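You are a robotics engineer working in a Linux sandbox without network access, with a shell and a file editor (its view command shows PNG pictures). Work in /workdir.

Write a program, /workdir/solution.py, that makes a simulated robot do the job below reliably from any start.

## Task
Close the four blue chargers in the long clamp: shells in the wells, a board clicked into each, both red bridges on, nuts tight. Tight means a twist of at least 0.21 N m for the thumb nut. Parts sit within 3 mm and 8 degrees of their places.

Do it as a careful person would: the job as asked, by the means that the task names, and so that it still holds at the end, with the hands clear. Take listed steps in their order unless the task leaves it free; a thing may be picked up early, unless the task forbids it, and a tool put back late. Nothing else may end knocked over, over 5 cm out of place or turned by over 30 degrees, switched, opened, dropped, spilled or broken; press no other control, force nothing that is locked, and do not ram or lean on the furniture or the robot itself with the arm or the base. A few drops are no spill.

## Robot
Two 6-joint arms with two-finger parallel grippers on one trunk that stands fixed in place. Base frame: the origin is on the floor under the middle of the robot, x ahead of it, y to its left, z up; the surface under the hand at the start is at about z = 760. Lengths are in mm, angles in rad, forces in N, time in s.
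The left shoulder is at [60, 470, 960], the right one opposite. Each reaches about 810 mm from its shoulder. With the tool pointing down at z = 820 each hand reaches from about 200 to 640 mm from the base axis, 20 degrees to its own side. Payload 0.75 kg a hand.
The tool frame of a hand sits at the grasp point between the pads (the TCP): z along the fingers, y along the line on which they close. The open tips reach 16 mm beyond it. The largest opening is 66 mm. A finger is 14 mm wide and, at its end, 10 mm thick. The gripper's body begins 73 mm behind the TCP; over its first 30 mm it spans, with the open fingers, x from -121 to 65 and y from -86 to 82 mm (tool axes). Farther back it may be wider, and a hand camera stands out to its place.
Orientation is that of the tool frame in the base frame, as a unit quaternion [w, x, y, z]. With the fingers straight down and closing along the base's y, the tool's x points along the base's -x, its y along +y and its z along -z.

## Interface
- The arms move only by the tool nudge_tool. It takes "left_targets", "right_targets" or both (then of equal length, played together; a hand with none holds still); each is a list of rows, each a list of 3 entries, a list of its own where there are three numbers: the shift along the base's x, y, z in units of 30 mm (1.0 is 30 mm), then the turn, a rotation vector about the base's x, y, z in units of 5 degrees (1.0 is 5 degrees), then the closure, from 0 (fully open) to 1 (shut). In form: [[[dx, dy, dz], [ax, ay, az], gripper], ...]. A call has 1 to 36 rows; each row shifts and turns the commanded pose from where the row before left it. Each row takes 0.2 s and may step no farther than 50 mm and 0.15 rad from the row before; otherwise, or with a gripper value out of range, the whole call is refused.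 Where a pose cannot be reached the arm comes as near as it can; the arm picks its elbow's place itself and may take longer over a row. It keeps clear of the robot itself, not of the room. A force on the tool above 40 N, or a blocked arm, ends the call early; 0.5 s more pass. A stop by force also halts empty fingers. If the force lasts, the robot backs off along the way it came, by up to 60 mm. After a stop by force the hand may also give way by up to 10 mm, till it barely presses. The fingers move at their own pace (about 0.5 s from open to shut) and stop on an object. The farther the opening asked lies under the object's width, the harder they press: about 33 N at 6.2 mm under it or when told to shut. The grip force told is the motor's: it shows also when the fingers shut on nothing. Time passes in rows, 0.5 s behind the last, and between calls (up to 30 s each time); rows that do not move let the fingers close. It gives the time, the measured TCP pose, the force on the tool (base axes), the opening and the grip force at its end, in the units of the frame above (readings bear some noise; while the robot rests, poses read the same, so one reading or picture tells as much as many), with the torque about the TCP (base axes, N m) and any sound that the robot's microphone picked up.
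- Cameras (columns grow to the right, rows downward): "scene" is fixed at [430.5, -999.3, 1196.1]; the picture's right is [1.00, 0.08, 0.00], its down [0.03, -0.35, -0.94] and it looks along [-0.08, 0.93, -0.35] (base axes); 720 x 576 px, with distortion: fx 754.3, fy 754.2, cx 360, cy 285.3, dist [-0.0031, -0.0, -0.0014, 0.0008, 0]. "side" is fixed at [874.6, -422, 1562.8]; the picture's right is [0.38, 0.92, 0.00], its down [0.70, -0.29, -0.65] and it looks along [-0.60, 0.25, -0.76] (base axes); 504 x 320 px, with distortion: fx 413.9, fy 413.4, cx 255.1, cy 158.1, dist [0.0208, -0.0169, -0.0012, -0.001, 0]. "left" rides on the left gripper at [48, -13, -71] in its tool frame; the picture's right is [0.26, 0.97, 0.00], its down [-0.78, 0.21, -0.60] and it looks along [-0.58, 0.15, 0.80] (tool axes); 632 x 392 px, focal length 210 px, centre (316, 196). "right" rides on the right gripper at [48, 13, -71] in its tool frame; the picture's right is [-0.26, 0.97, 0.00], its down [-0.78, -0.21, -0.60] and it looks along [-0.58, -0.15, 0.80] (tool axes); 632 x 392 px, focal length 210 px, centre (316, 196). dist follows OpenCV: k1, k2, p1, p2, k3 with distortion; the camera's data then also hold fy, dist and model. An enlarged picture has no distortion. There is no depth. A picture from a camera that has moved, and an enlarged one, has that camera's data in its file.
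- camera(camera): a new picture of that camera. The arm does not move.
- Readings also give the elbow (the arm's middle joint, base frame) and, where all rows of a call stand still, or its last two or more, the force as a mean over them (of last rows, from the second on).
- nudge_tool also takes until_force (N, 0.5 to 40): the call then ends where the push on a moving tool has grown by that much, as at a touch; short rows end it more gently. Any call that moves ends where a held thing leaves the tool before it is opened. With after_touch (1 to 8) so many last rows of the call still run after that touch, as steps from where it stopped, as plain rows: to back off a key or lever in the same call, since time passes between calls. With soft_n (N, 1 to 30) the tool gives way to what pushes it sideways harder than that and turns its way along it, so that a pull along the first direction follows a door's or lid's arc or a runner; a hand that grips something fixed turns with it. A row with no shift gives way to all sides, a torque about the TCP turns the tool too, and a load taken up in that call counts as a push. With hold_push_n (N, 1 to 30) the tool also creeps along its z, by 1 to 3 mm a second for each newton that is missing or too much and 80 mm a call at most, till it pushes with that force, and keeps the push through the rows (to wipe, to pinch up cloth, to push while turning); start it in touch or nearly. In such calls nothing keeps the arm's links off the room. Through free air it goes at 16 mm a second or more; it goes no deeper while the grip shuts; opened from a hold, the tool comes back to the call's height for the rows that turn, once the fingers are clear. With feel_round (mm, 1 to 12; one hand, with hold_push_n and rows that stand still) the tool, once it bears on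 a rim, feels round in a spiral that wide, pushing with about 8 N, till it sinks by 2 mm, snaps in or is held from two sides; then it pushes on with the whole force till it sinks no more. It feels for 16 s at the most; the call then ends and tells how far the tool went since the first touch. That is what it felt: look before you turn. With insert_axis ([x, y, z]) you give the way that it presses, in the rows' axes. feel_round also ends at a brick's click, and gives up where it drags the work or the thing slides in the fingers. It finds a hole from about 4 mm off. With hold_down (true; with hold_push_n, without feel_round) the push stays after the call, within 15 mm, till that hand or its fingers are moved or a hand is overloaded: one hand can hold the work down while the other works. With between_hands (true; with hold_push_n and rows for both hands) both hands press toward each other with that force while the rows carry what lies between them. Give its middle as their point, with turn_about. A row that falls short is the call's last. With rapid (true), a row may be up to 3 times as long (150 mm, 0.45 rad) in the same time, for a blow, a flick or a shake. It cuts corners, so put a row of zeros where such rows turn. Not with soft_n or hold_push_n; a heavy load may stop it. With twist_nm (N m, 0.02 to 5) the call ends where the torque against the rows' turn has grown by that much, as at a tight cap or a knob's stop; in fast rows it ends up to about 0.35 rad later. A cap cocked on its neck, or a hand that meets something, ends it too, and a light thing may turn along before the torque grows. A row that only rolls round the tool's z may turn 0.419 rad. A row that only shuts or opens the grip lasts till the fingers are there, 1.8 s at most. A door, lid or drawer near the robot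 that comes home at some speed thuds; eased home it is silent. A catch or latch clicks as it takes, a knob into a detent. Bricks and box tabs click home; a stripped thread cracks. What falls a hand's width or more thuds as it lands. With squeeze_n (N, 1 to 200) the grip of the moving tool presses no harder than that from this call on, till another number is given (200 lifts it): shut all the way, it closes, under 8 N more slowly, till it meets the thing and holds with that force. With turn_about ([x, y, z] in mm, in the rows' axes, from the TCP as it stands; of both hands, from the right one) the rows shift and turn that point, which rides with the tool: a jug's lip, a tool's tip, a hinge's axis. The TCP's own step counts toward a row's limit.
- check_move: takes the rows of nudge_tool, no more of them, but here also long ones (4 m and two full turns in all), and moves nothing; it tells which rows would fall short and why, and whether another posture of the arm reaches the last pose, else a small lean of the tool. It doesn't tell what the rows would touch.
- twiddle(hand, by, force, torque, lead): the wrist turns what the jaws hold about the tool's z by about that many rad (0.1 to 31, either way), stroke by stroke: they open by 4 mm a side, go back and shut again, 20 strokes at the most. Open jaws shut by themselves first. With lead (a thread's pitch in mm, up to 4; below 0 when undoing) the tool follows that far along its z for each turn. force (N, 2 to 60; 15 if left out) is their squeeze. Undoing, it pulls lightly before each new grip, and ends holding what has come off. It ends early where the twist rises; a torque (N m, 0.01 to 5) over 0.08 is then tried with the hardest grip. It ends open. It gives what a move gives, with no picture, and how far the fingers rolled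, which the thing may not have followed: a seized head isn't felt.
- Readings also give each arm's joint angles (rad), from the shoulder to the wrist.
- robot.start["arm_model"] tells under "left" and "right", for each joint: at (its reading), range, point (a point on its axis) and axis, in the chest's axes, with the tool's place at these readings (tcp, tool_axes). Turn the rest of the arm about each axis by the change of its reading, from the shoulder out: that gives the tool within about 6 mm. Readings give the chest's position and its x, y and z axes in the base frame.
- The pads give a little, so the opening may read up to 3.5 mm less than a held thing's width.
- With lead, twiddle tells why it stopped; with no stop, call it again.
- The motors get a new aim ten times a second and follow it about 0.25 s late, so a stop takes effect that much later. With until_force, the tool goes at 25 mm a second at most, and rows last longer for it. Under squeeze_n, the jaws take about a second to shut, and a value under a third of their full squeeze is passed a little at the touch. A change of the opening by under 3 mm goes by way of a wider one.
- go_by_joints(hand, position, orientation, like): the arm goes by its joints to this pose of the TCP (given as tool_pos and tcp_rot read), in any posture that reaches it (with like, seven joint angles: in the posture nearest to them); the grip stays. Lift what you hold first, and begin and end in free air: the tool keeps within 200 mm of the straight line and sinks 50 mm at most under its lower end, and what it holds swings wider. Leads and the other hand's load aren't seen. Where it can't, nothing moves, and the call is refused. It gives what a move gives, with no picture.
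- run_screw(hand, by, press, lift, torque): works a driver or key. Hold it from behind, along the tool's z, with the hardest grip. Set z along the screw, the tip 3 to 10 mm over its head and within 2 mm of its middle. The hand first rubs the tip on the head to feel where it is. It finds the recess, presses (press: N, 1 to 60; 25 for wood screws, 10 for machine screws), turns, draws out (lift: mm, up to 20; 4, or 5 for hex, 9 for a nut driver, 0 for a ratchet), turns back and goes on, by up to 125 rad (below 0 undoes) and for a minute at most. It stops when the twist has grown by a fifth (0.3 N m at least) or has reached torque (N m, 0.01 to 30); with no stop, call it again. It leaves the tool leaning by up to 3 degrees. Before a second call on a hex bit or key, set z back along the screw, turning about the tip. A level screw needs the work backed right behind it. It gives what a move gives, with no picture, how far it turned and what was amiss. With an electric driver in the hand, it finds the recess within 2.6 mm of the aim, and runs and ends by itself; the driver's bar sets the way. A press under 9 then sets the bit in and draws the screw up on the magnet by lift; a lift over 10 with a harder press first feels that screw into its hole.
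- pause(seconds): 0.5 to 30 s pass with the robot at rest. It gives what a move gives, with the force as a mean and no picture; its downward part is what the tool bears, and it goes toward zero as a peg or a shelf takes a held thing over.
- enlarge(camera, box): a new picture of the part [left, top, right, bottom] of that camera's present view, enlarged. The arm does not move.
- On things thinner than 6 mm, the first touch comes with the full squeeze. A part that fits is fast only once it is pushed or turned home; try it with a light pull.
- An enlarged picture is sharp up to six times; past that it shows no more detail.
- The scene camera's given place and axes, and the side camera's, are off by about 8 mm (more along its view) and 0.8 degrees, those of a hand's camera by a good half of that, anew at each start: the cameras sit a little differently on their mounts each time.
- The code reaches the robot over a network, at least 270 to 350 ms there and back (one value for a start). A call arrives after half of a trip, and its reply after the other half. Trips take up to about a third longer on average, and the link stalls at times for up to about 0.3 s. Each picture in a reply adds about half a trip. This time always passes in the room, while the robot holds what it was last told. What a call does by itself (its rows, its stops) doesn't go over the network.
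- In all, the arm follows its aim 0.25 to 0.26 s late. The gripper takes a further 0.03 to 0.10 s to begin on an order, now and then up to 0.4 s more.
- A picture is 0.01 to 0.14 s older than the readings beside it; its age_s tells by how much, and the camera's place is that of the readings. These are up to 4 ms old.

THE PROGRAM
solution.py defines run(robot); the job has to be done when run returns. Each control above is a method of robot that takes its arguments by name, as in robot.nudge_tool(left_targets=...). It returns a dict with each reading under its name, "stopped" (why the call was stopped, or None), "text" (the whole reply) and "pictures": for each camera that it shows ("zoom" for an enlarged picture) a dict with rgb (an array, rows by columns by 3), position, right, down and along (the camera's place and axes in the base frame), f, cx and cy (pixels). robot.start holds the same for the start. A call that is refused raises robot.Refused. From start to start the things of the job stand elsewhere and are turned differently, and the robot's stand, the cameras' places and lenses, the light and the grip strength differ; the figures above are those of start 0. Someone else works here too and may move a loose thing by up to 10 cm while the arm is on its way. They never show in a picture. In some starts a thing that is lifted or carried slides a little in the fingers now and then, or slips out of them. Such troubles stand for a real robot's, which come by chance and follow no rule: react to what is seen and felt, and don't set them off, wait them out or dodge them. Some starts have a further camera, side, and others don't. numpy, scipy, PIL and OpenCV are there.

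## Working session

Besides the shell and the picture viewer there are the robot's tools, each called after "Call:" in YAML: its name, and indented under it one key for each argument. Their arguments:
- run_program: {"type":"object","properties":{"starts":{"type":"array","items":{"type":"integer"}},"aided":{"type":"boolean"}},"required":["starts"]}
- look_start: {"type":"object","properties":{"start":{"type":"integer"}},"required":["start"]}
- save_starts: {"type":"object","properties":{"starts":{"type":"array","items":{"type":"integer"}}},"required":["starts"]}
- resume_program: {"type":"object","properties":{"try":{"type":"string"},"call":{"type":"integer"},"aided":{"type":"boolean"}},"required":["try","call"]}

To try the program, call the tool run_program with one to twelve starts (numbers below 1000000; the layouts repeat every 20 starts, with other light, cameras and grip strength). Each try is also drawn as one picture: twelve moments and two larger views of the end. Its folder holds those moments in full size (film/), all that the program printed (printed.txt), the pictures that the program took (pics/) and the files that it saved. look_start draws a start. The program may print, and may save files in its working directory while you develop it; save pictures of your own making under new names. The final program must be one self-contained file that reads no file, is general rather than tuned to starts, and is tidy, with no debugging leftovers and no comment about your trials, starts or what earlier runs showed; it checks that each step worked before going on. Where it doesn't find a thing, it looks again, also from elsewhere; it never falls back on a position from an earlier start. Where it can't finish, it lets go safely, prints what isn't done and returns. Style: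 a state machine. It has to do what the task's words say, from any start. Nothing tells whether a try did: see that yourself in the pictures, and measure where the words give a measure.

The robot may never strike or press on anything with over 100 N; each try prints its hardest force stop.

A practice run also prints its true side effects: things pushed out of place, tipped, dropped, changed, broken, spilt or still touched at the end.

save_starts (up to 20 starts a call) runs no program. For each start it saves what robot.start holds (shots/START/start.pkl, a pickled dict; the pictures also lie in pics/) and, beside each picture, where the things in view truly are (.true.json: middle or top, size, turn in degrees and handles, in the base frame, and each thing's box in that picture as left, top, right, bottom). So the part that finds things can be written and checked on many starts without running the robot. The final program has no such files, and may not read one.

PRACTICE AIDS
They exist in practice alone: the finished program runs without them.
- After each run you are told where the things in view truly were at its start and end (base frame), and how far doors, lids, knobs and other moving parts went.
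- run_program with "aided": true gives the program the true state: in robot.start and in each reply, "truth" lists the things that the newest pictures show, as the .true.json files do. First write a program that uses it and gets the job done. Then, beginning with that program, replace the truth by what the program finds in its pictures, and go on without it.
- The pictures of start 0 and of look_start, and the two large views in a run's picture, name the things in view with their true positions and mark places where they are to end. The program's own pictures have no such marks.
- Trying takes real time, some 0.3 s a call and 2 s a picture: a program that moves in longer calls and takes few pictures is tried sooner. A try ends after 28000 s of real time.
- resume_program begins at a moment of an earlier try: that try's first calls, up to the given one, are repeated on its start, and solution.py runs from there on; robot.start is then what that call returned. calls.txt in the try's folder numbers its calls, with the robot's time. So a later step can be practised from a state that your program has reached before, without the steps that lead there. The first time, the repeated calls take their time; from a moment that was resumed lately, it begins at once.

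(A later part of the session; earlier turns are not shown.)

View /workdir/tmp/m_scene_0.png

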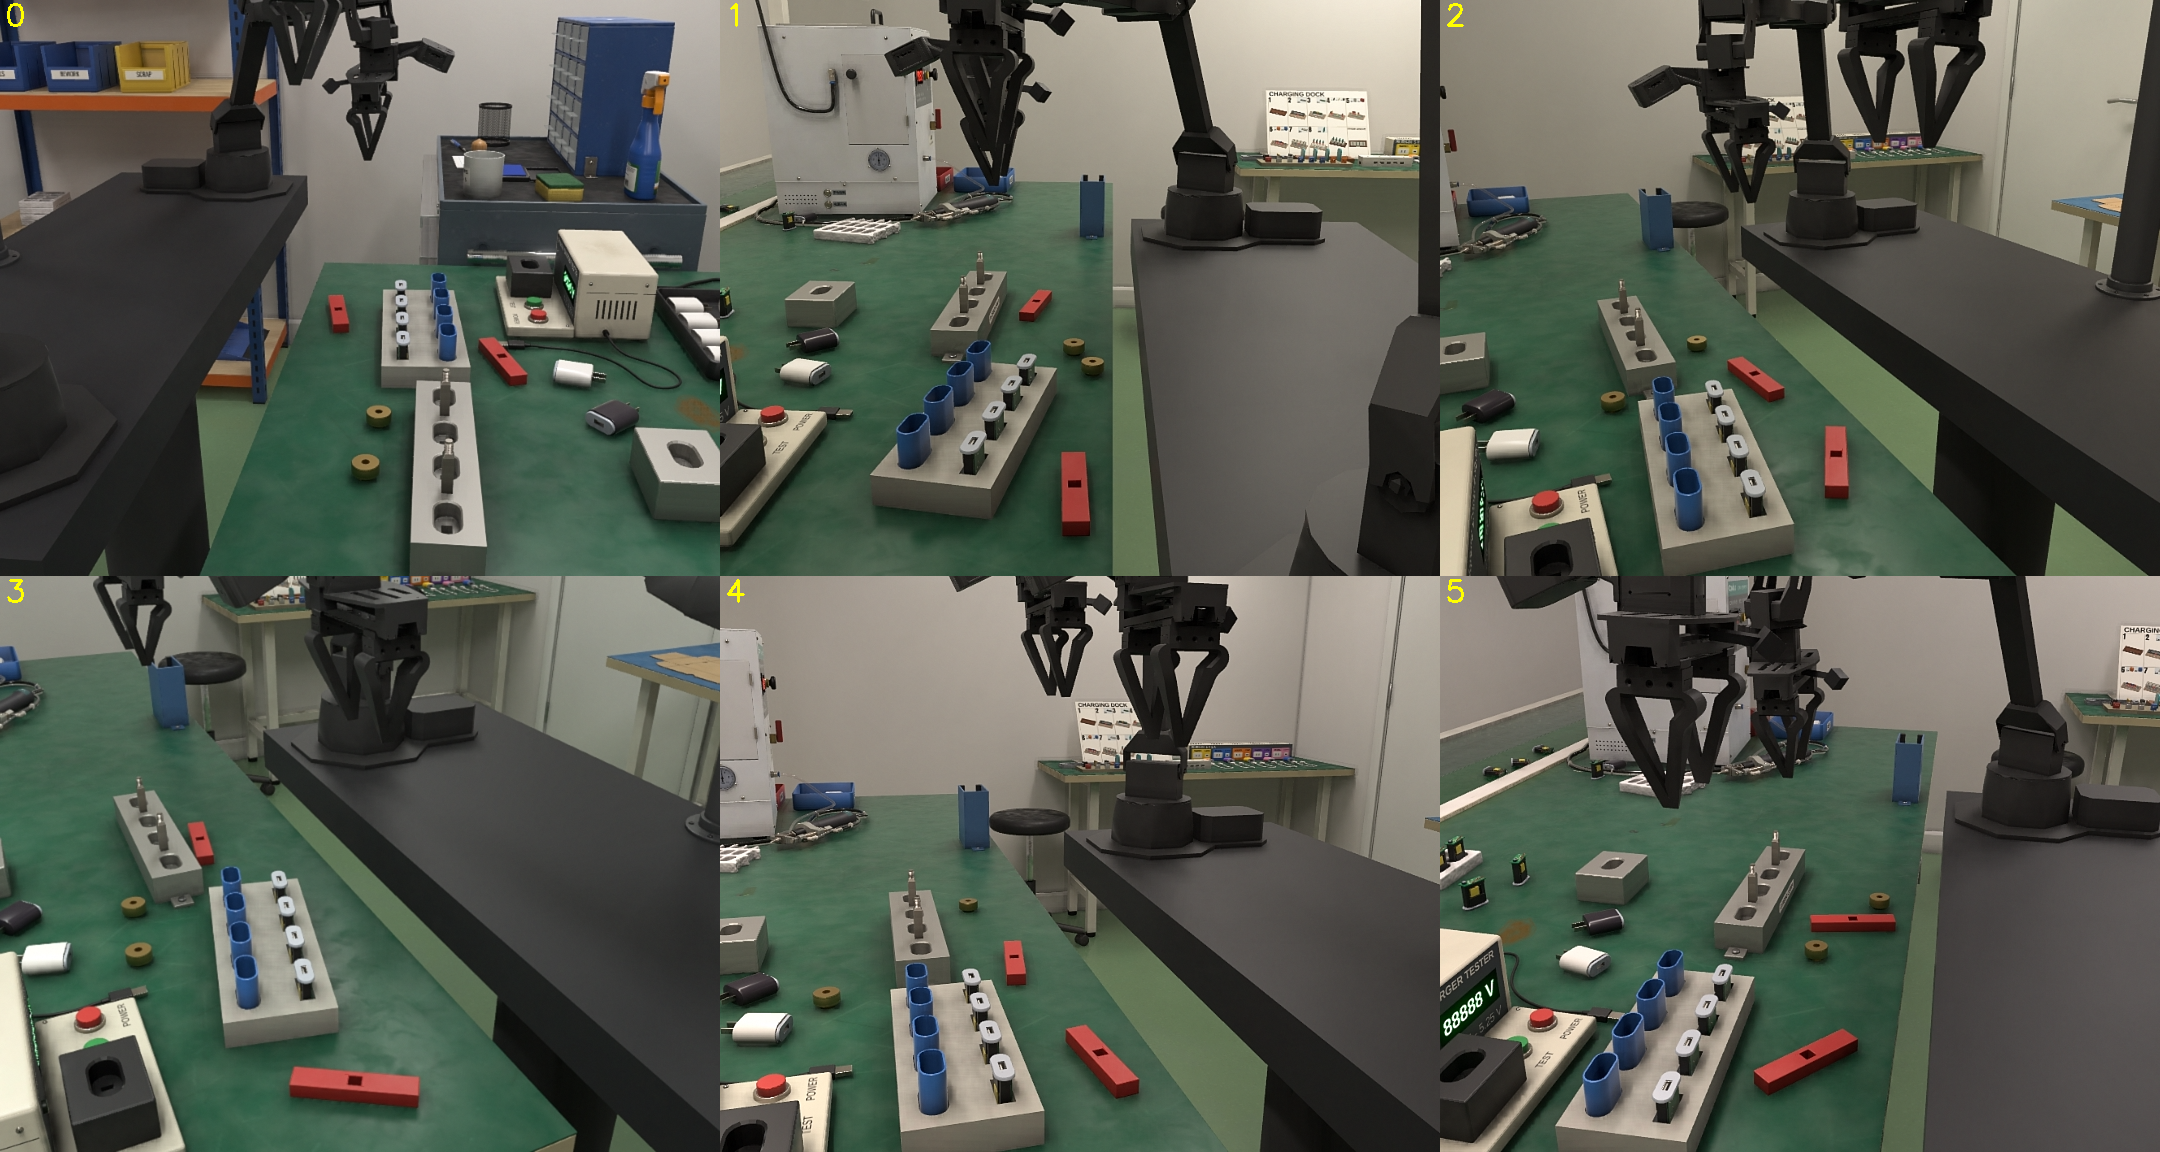

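View /workdir/tmp/m_scene_1.png

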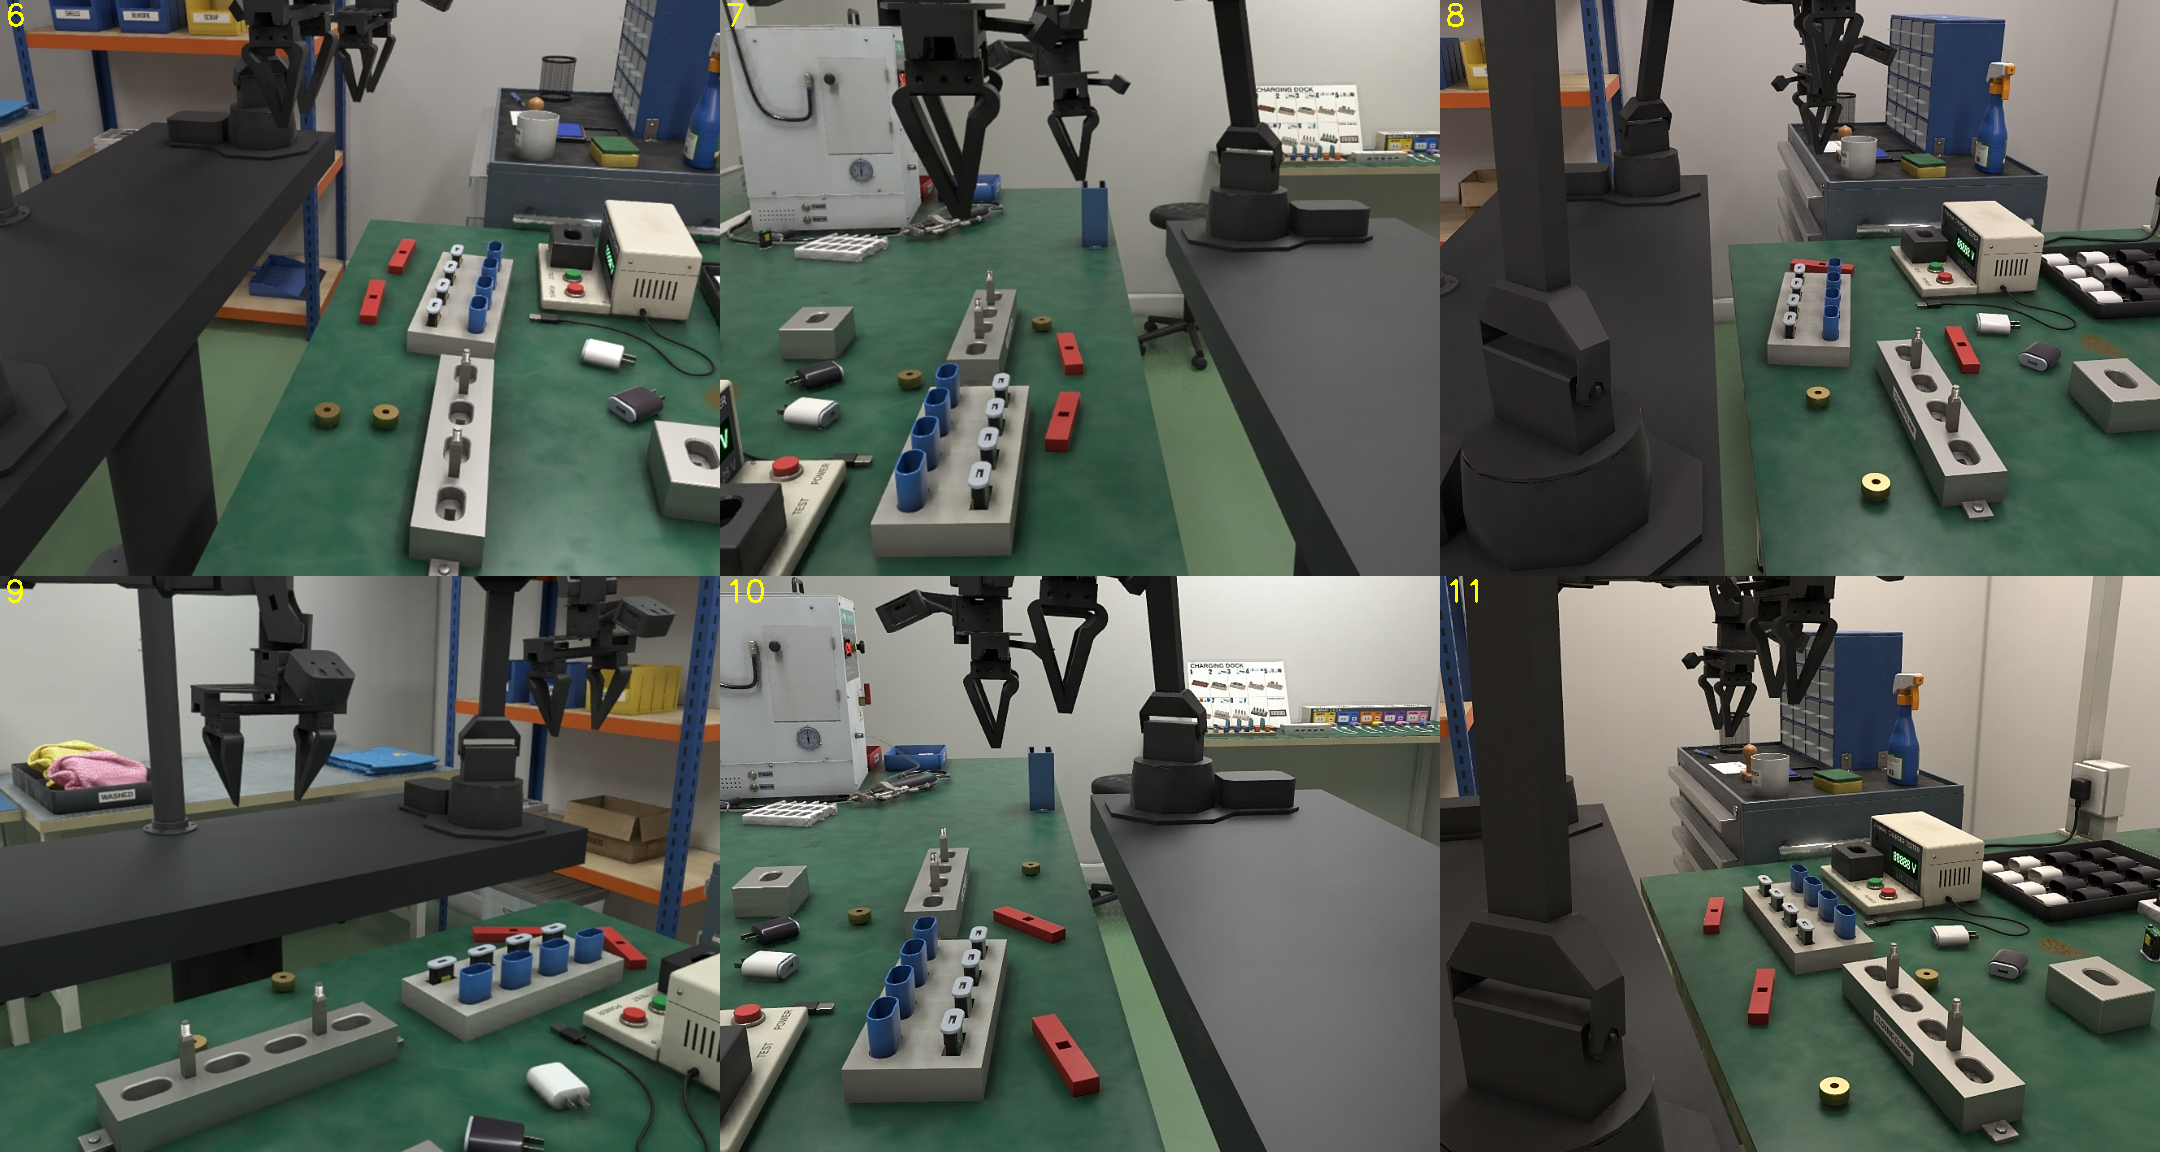

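View /workdir/tmp/m_scene_2.png

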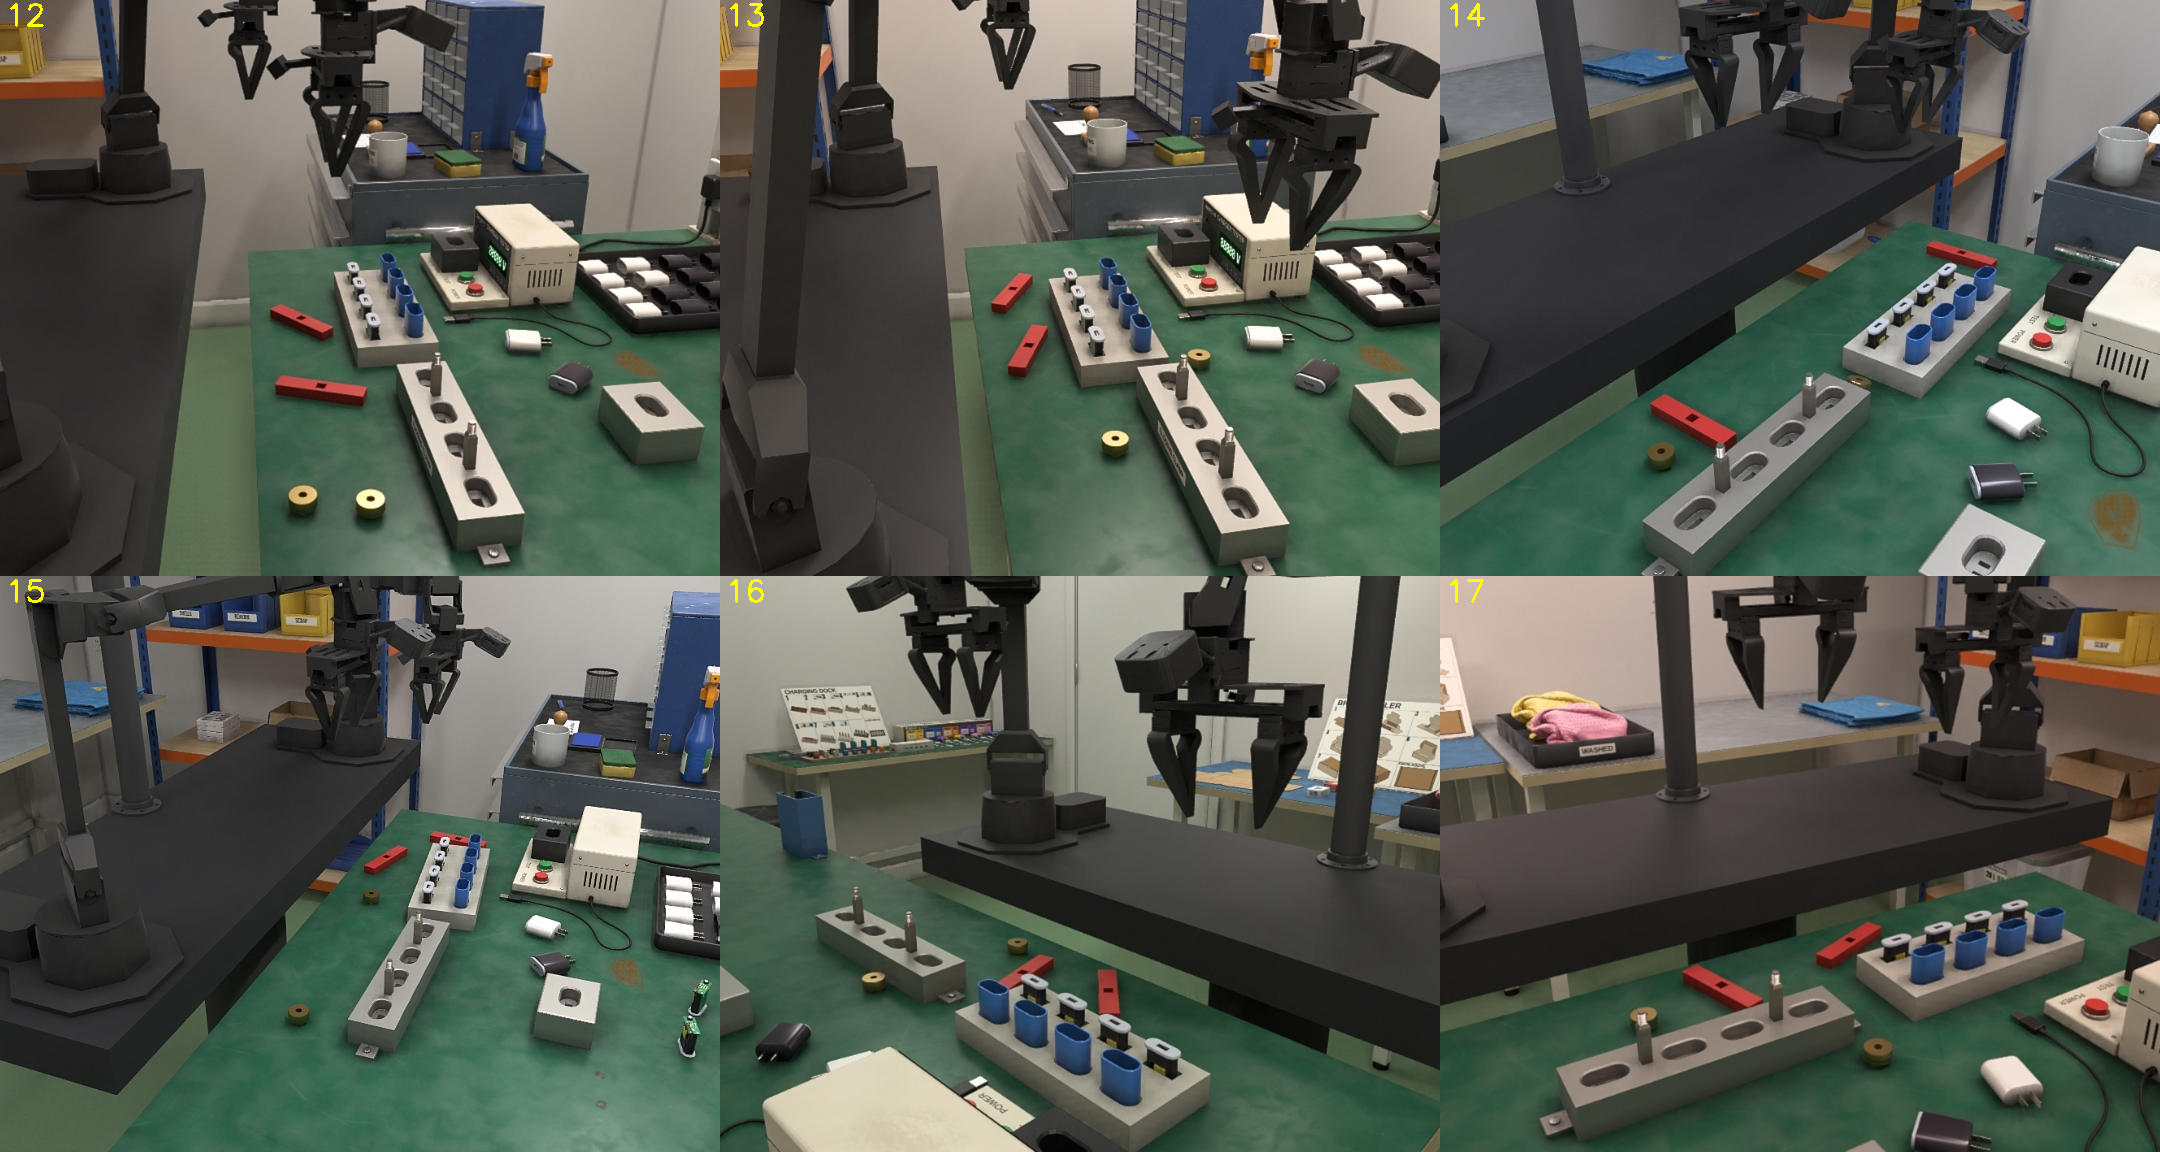

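View /workdir/tmp/m_right_0.png

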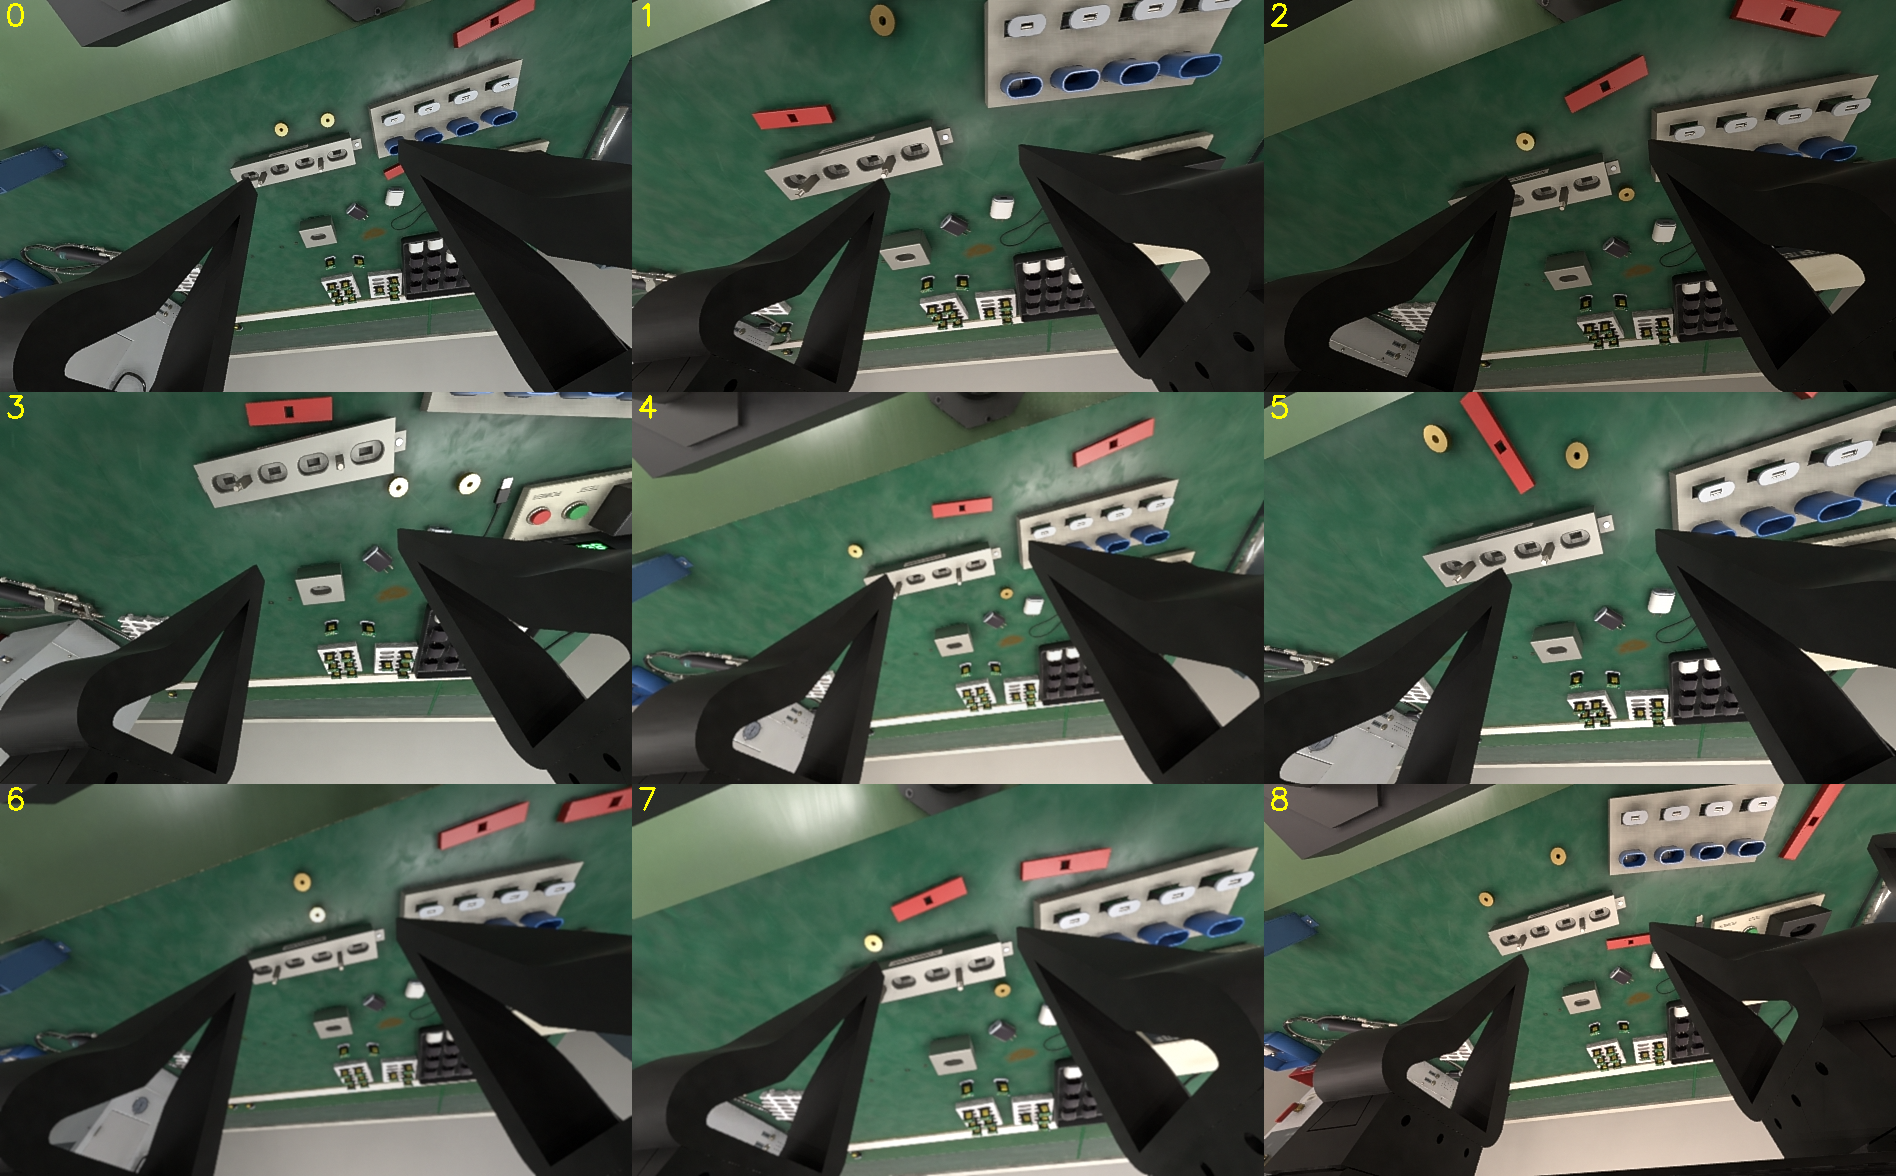

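```bash
cd /workdir; df -h . | tail -1; cat > tmp/c.py <<'E'
import pickle, numpy as np
from scipy.spatial.transform import Rotation as Rot
np.set_printoptions(precision=3,suppress=True,linewidth=200)
for s in range(20):
    d=pickle.load(open(f'shots/{s}/start.pkl','rb'))
    out=[]
    for h in ('left','right'):
        q=d[h+'_tcp_rot']; R=Rot.from_quat([*q[1:],q[0]]).as_matrix(); p=np.array(d[h+'_tool_pos'])
        c=d['pictures'][h]
        out.append(f"{R.T@(c['position']-p)} {R.T@c['along']} {R.T@c['right']} f{c['f']} {c['cx']} {c['cy']} {c.get('dist')}")
    print(s,' | '.join(out))
E
python3 tmp/c.py
cat > solution.py <<'E'
import numpy as np, pickle, time
from scipy.spatial.transform import Rotation as Rot
np.set_printoptions(precision=2,suppress=True,linewidth=200)
def pose(r,h):
    q=r[h+'_tcp_rot']
    return np.array(r[h+'_tool_pos']),Rot.from_quat([*q[1:],q[0]])
def run(robot):
    log=[]
    def L(name,r):
        log.append((name,{k:v for k,v in r.items() if k!='pictures'}))
        print('##',name,list(r.get('pictures',{})))
        return r
    r=robot.start
    print(r.keys())
    p,R=pose(r,'right')
    def move(d,rv=(0,0,0),g=0,n=None):
        d=np.array(d,float); rv=np.array(rv,float)
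        n=n or int(max(np.linalg.norm(d)/25,np.linalg.norm(rv)/6,1))+1
        rows=[[list(d/n/30),list(rv/n/5),g] for i in range(n)]
        r=L('move',robot.nudge_tool(right_targets=rows))
        print(d,rv,r['t'],r['right_tool_pos'],r['right_tcp_rot'],r['right_contact_force'])
        return r
    r=move([0,0,0])
    print(r['text'])
    r=move(np.array([440,-330,900])-p)
    print(r['text'])
    r=L('cam',robot.camera(camera='right'))
    print(r['text'])
    r=L('zoom',robot.enlarge(camera='right',box=[158,20,474,216]))
    print(r['text'], {k:(v if k!='rgb' else v.shape) for k,v in r['pictures']['zoom'].items()})
    r=move([0,0,0])
    r=move([0,0,0])
    for i in range(4): r=move([1,0,0])
    for i in range(4): r=move([-1,0,0])
    r=L('zoom',robot.enlarge(camera='scene',box=[370,260,490,400]))
    print({k:(v if k!='rgb' else v.shape) for k,v in r['pictures']['zoom'].items()})
    r=L('zoom',robot.enlarge(camera='scene',box=[390,420,510,540]))
    pickle.dump(log,open('log.pkl','wb'))
E
```

```text
/dev/vda        252G  1.5G   80G   2% /
0 [ 47.605 -13.176 -71.85 ] [-0.576  0.153  0.803] [0.256 0.967 0.   ] f209.6 316.0 196.0 None | [ 47.696  12.832 -70.32 ] [-0.577 -0.152  0.802] [-0.256  0.967 -0.001] f209.6 316.0 196.0 None
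1 [ 48.004 -12.822 -71.618] [-0.575  0.156  0.803] [ 0.259  0.966 -0.002] f209.6 316.0 196.0 None | [ 47.637  12.691 -70.251] [-0.577 -0.153  0.802] [-0.254  0.967  0.002] f209.6 316.0 196.0 None
2 [ 48.03  -12.626 -71.616] [-0.576  0.152  0.803] [0.255 0.967 0.   ] f209.6 316.0 196.0 None | [ 48.199  12.788 -70.743] [-0.576 -0.154  0.803] [-0.256  0.967  0.002] f209.6 316.0 196.0 None
3 [ 48.104 -12.736 -71.57 ] [-0.579  0.153  0.801] [0.256 0.967 0.   ] f209.6 316.0 196.0 None | [ 48.08   12.795 -70.323] [-0.577 -0.153  0.802] [-0.257  0.966 -0.   ] f209.6 316.0 196.0 None
4 [ 47.648 -12.278 -71.547] [-0.578  0.152  0.802] [0.256 0.967 0.001] f209.6 316.0 196.0 None | [ 48.295  13.234 -70.219] [-0.578 -0.154  0.801] [-0.257  0.967  0.   ] f209.6 316.0 196.0 None
5 [ 48.076 -12.824 -71.923] [-0.578  0.151  0.802] [0.255 0.967 0.002] f209.6 316.0 196.0 None | [ 47.736  12.95  -70.28 ] [-0.577 -0.154  0.802] [-0.257  0.966  0.   ] f209.6 316.0 196.0 None
6 [ 47.946 -12.88  -71.451] [-0.577  0.153  0.802] [0.257 0.966 0.   ] f209.6 316.0 196.0 None | [ 48.163  12.318 -70.267] [-0.577 -0.152  0.803] [-0.254  0.967  0.001] f209.6 316.0 196.0 None
7 [ 48.118 -12.613 -71.573] [-0.577  0.15   0.803] [0.255 0.967 0.003] f209.6 316.0 196.0 None | [ 48.336  12.992 -70.248] [-0.578 -0.155  0.801] [-0.256  0.967  0.003] f209.6 316.0 196.0 None
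8 [ 48.25  -12.82  -71.821] [-0.578  0.152  0.802] [0.256 0.967 0.002] f209.6 316.0 196.0 None | [ 47.794  12.337 -69.715] [-0.578 -0.153  0.802] [-0.256  0.967  0.   ] f209.6 316.0 196.0 None
9 [ 47.552 -12.217 -72.021] [-0.578  0.151  0.802] [0.256 0.967 0.003] f209.6 316.0 196.0 None | [ 47.87   12.887 -70.345] [-0.577 -0.154  0.802] [-0.257  0.966  0.   ] f209.6 316.0 196.0 None
10 [ 48.331 -12.926 -71.717] [-0.576  0.153  0.803] [ 0.254  0.967 -0.002] f209.6 316.0 196.0 None | [ 47.962  12.597 -70.148] [-0.575 -0.154  0.804] [-0.256  0.967  0.002] f209.6 316.0 196.0 None
11 [ 48.349 -12.478 -71.643] [-0.576  0.154  0.803] [ 0.256  0.967 -0.002] f209.6 316.0 196.0 None | [ 48.221  12.839 -70.017] [-0.577 -0.152  0.802] [-0.256  0.967 -0.001] f209.6 316.0 196.0 None
12 [ 47.903 -12.581 -71.343] [-0.577  0.152  0.803] [0.256 0.967 0.   ] f209.6 316.0 196.0 None | [ 47.764  12.736 -70.324] [-0.575 -0.154  0.803] [-0.256  0.967  0.002] f209.6 316.0 196.0 None
13 [ 48.405 -12.877 -71.843] [-0.578  0.154  0.801] [ 0.257  0.966 -0.   ] f209.6 316.0 196.0 None | [ 48.104  12.478 -70.199] [-0.578 -0.152  0.802] [-0.255  0.967 -0.001] f209.6 316.0 196.0 None
14 [ 48.028 -12.544 -71.269] [-0.576  0.153  0.803] [ 0.255  0.967 -0.002] f209.6 316.0 196.0 None | [ 48.098  12.49  -70.541] [-0.577 -0.151  0.803] [-0.256  0.967 -0.002] f209.6 316.0 196.0 None
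15 [ 48.061 -12.822 -71.713] [-0.576  0.154  0.803] [ 0.257  0.966 -0.001] f209.6 316.0 196.0 None | [ 48.082  12.477 -70.484] [-0.578 -0.152  0.802] [-0.254  0.967  0.   ] f209.6 316.0 196.0 None
16 [ 47.817 -12.583 -71.555] [-0.576  0.154  0.803] [ 0.256  0.967 -0.001] f209.6 316.0 196.0 None | [ 48.037  13.032 -70.324] [-0.576 -0.152  0.803] [-0.256  0.967 -0.001] f209.6 316.0 196.0 None
17 [ 47.675 -12.925 -71.727] [-0.577  0.154  0.802] [ 0.256  0.967 -0.001] f209.6 316.0 196.0 None | [ 48.023  12.696 -70.344] [-0.578 -0.154  0.802] [-0.256  0.967  0.   ] f209.6 316.0 196.0 None
18 [ 47.775 -12.681 -71.751] [-0.576  0.153  0.803] [ 0.255  0.967 -0.002] f209.6 316.0 196.0 None | [ 47.996  12.833 -70.218] [-0.575 -0.154  0.803] [-0.257  0.966  0.001] f209.6 316.0 196.0 None
19 [ 47.573 -12.627 -71.425] [-0.577  0.154  0.802] [ 0.257  0.966 -0.   ] f209.6 316.0 196.0 None | [ 47.896  13.09  -70.448] [-0.577 -0.154  0.802] [-0.256  0.967  0.001] f209.6 316.0 196.0 None
```

Call:
run_program:
  starts: [0]
  aided: true

```text
start 0: the program ran to its end; ended at 18 s after 16 calls; force stops 0; side effects: none; picture: runs/002_start0/film.png
truly, at the start (base frame, mm): blue shell middle [457.0, 19.0, 793.0], turned -87.0 degrees; blue shell middle [460.0, -41.0, 793.0], turned -87.0 degrees; blue shell middle [463.0, -101.0, 793.0], turned -87.0 degrees; blue shell middle [466.0, -161.0, 793.0], turned -87.0 degrees; red bridge middle [536.0, -129.0, 767.0], turned -73.0 degrees; red bridge middle [313.0, 6.0, 767.0], turned 101.0 degrees; tested board middle [403.0, 16.0, 791.0], turned -87.0 degrees; tested board middle [406.0, -43.0, 791.0], turned -87.0 degrees; tested board middle [409.0, -103.0, 791.0], turned -87.0 degrees; tested board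 middle [412.0, -163.0, 791.0], turned -87.0 degrees; thumb nut middle [383.0, -379.0, 768.0], turned -62.0 degrees; thumb nut middle [390.0, -282.0, 768.0], turned 133.0 degrees; grey kit tray middle [434.0, -72.0, 774.0], turned -87.0 degrees; test button middle [594.0, 22.0, 787.0], slid to -0.0 (shut 0.0, open 3.0); tester power button middle [594.0, -25.0, 787.0], slid to -0.0 (shut 0.0, open 3.0); usb test plug middle [553.0, -75.0, 764.0], turned -90.0 degrees
truly, at the end (base frame, mm): blue shell middle [457.0, 19.0, 793.0], turned -87.0 degrees; blue shell middle [460.0, -41.0, 793.0], turned -87.0 degrees; blue shell middle [463.0, -101.0, 793.0], turned -87.0 degrees; blue shell middle [466.0, -161.0, 793.0], turned -87.0 degrees; red bridge middle [536.0, -129.0, 767.0], turned -73.0 degrees; red bridge middle [313.0, 6.0, 767.0], turned 101.0 degrees; tested board middle [403.0, 16.0, 791.0], turned -87.0 degrees; tested board middle [406.0, -43.0, 791.0], turned -87.0 degrees; tested board middle [409.0, -103.0, 791.0], turned -87.0 degrees; tested board middle [412.0, -163.0, 791.0], turned -87.0 degrees; thumb nut middle [383.0, -379.0, 768.0], turned -62.0 degrees; thumb nut middle [390.0, -282.0, 768.0], turned 133.0 degrees; fitted charger board middle [641.0, -266.0, 770.0], turned -50.0 degrees; charger middle [650.0, -258.0, 770.0], turned -50.0 degrees; closing jig middle [680.0, -380.0, 781.0], turned -90.0 degrees; fitted charger board middle [616.0, -164.0, 770.0], turned -105.0 degrees
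truly, parts that move: test button slides from 0 (shut) to 3 (open) mm: -0 at the start, -0 to -0 on the way, -0 at the end; tester power button slides from 0 (shut) to 3 (open) mm: -0 at the start, -0 to -0 on the way, -0 at the end
, -330.7, 905.0] [0.003, -0.001, 1.0, 0.0] [0.1, 0.0, 2.6]
t: 4.1
left_tool_pos: [349.7, 55.7, 1006.9]
left_tcp_rot: [-0.004, 0.001, 1.0, 0.005]
left_contact_force: [0.9, -1.9, 1.0]
left_ft_torque: [0.1, 0.0, -0.02]
left_width: 66.1
left_finger_force: 0.2
left_joint angles: [0.96, 0.559, 0.0, 0.934, 0.002, 1.663, 0.958]
left_elbow: [181.4, 300.1, 1181.9]
right_tool_pos: [437.2, -330.7, 905.0]
right_tcp_rot: [0.003, -0.001, 1.0, 0.0]
right_contact_force: [0.1, 0.0, 2.6]
right_ft_torque: [-0.07, 0.16, -0.05]
right_width: 66.0
right_finger_force: 0.1
right_joint angles: [0.354, 0.248, 0.0, 1.777, -0.002, 1.114, 0.353]
right_elbow: [182.9, -423.0, 1236.6]
right joints allow a turn about the tool's z of: [2.618, -3.316]
chest position: [0.0, 0.0, 959.8]
chest axes: [[1.0, 0.0, 0.0], [0.0, 1.0, 0.0], [0.0, 0.0, 1.0]]
## cam ['right']
taken
## zoom ['zoom']
2.00 times; it has an f, cx and cy of its own {'position': array([ 389.2, -318.2,  973.9]), 'right': array([ 0.25,  0.97, -0.  ]), 'down': array([ 0.77, -0.2 ,  0.6 ]), 'along': array([ 0.58, -0.15, -0.8 ]), 'f': 419.3, 'cx': 316.0, 'cy': 352.0, 'age_s': 0.025, 'rgb': (392, 632, 3)}
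## move []
[0. 0. 0.] [0. 0. 0.] 6.3 [437.2, -331.0, 903.6] [0.002, -0.001, 1.0, 0.0] [-0.5, -0.2, 2.4]
## move []
[0. 0. 0.] [0. 0. 0.] 7.5 [437.1, -331.1, 903.4] [0.001, -0.001, 1.0, 0.0] [-0.5, 0.1, 2.0]
## move []
[1. 0. 0.] [0. 0. 0.] 8.7 [436.7, -331.4, 902.4] [0.0, -0.001, 1.0, -0.001] [-2.3, -1.0, 1.0]
## move []
[1. 0. 0.] [0. 0. 0.] 9.9 [437.1, -331.5, 901.4] [-0.001, -0.001, 1.0, -0.001] [-4.7, -1.1, 0.7]
## move []
[1. 0. 0.] [0. 0. 0.] 11.1 [437.9, -331.3, 900.9] [-0.001, -0.001, 1.0, -0.001] [-6.1, -1.3, -0.4]
## move []
[1. 0. 0.] [0. 0. 0.] 12.3 [439.0, -331.6, 900.3] [-0.001, -0.001, 1.0, -0.001] [-6.7, -3.1, -0.3]
## move []
[-1.  0.  0.] [0. 0. 0.] 13.5 [439.5, -331.8, 900.6] [-0.001, -0.001, 1.0, -0.001] [-6.0, -2.0, -1.0]
## move []
[-1.  0.  0.] [0. 0. 0.] 14.7 [439.7, -331.7, 900.6] [-0.001, -0.001, 1.0, -0.001] [-0.3, 0.3, 0.6]
## move []
[-1.  0.  0.] [0. 0. 0.] 15.9 [439.6, -331.7, 900.5] [-0.001, -0.001, 1.0, -0.001] [1.2, 0.2, 1.3]
## move []
[-1.  0.  0.] [0. 0. 0.] 17.1 [439.1, -331.7, 899.8] [-0.002, -0.001, 1.0, -0.001] [3.4, 0.3, 1.2]
## zoom ['zoom']
{'position': array([ 430.5, -999.3, 1196.1]), 'right': array([1.  , 0.08, 0.  ]), 'down': array([ 0.03, -0.35, -0.94]), 'along': array([-0.08,  0.93, -0.35]), 'f': 3116.1, 'cx': 70.8, 'cy': 104.4, 'age_s': 0.092, 'rgb': (579, 720, 3)}
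## zoom ['zoom']
```

```bash
cd /workdir; ls -R runs | head -60; cat runs/002_start0/calls.txt; head -50 runs/002_start0/printed.txt; cat runs/002_start0/pics/*zoom*.json | head -c 1500
```

```text
runs:
002_start0

runs/002_start0:
calls.txt
film
film.png
log.pkl
pics
printed.txt
solution.py

runs/002_start0/film:
00_0s.png
01_0s.png
02_6s.png
03_6s.png
04_6s.png
05_12s.png
06_12s.png
07_18s.png
08_18s.png
09_18s.png
10_18s.png
11_18s.png

runs/002_start0/pics:
000_left.json
000_left.png
000_right.json
000_right.png
000_scene.json
000_scene.png
000_side.json
000_side.png
003_right.json
003_right.png
004_zoom.json
004_zoom.png
017_zoom.json
017_zoom.png
018_zoom.json
018_zoom.png
1 1.1 s nudge_tool
2 4.1 s nudge_tool
3 4.4 s camera
4 4.9 s enlarge
5 6.3 s nudge_tool
6 7.5 s nudge_tool
7 8.7 s nudge_tool
8 9.9 s nudge_tool
9 11.1 s nudge_tool
10 12.3 s nudge_tool
11 13.5 s nudge_tool
12 14.7 s nudge_tool
13 15.9 s nudge_tool
14 17.1 s nudge_tool
15 17.4 s enlarge
16 17.9 s enlarge
dict_keys(['stopped', 'text', 't', 'left_tool_pos', 'left_tcp_rot', 'left_contact_force', 'left_ft_torque', 'left_width', 'left_finger_force', 'left_joint angles', 'left_elbow', 'right_tool_pos', 'right_tcp_rot', 'right_contact_force', 'right_ft_torque', 'right_width', 'right_finger_force', 'right_joint angles', 'right_elbow', 'chest position', 'chest axes', 'truth', 'pictures', 'arm_model'])
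## move []
[0. 0. 0.] [0. 0. 0.] 1.1 [317.4, -272.9, 1138.7] [-0.003, -0.001, 1.0, -0.004] [2.2, 1.4, 3.1]
t: 1.1
left_tool_pos: [349.7, 55.6, 1007.1]
left_tcp_rot: [-0.004, 0.001, 1.0, 0.005]
left_contact_force: [2.2, -3.7, 2.5]
left_mean force: [0.2, -0.43, 0.19]
left_ft_torque: [0.15, 0.03, -0.01]
left_width: 66.1
left_finger_force: 0.0
left_joint angles: [0.96, 0.559, 0.0, 0.932, 0.002, 1.663, 0.958]
left_elbow: [181.4, 300.1, 1181.9]
right_tool_pos: [317.4, -272.9, 1138.7]
right_tcp_rot: [-0.003, -0.001, 1.0, -0.004]
right_contact_force: [2.2, 1.4, 3.1]
right_mean force: [2.03, 1.35, 2.73]
right_ft_torque: [-0.13, 0.15, 0.04]
right_width: 66.0
right_finger_force: 0.1
right_joint angles: [0.654, -0.079, 0.0, 1.398, -0.002, 1.833, 0.651]
right_elbow: [88.2, -446.7, 1264.9]
right joints allow a turn about the tool's z of: [2.269, -3.665]
chest position: [0.0, 0.0, 959.8]
chest axes: [[1.0, 0.0, 0.0], [0.0, 1.0, 0.0], [0.0, 0.0, 1.0]]
## move []
[ 122.7  -57.1 -238.8] [0. 0. 0.] 4.1 [437.2, -330.7, 905.0] [0.003, -0.001, 1.0, 0.0] [0.1, 0.0, 2.6]
t: 4.1
left_tool_pos: [349.7, 55.7, 1006.9]
left_tcp_rot: [-0.004, 0.001, 1.0, 0.005]
left_contact_force: [0.9, -1.9, 1.0]
left_ft_torque: [0.1, 0.0, -0.02]
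left_width: 66.1
left_finger_force: 0.2
left_joint angles: [0.96, 0.559, 0.0, 0.934, 0.002, 1.663, 0.958]
left_elbow: [181.4, 300.1, 1181.9]
right_tool_pos: [437.2, -330.7, 905.0]
right_tcp_rot: [0.003, -0.001, 1.0, 0.0]
right_contact_force: [0.1, 0.0, 2.6]
right_ft_torque: [-0.07, 0.16, -0.05]
right_width: 66.0
right_finger_force: 0.1
right_joint angles: [0.354, 0.248, 0.0, 1.777, -0.002, 1.114, 0.353]
right_elbow: [182.9, -423.0, 1236.6]
right joints allow a turn about the tool's z of: [2.618, -3.316]
chest position: [0.0, 0.0, 959.8]
chest axes: [[1.0, 0.0, 0.0], [0.0, 1.0, 0.0], [0.0, 0.0, 1.0]]
## cam ['right']
taken
## zoom ['zoom']
{"position": [389.2, -318.2, 973.9], "right": [0.2545, 0.967, -0.0002], "down": [0.7736, -0.2036, 0.6], "along": [0.5803, -0.1528, -0.7999], "f": 419.3, "cx": 316.0, "cy": 352.0, "age_s": 0.025}{"position": [430.5, -999.3, 1196.1], "right": [0.9968, 0.0803, 0.0], "down": [0.0284, -0.3528, -0.9353], "along": [-0.0751, 0.9323, -0.3539], "f": 3116.1, "cx": 70.8, "cy": 104.4, "age_s": 0.092}{"position": [430.5, -999.3, 1196.1], "right": [0.9968, 0.0803, 0.0], "down": [0.0284, -0.3528, -0.9353], "along": [-0.0751, 0.9323, -0.3539], "f": 3627.7, "cx": -73.1, "cy": -648.7, "age_s": 0.084}
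```

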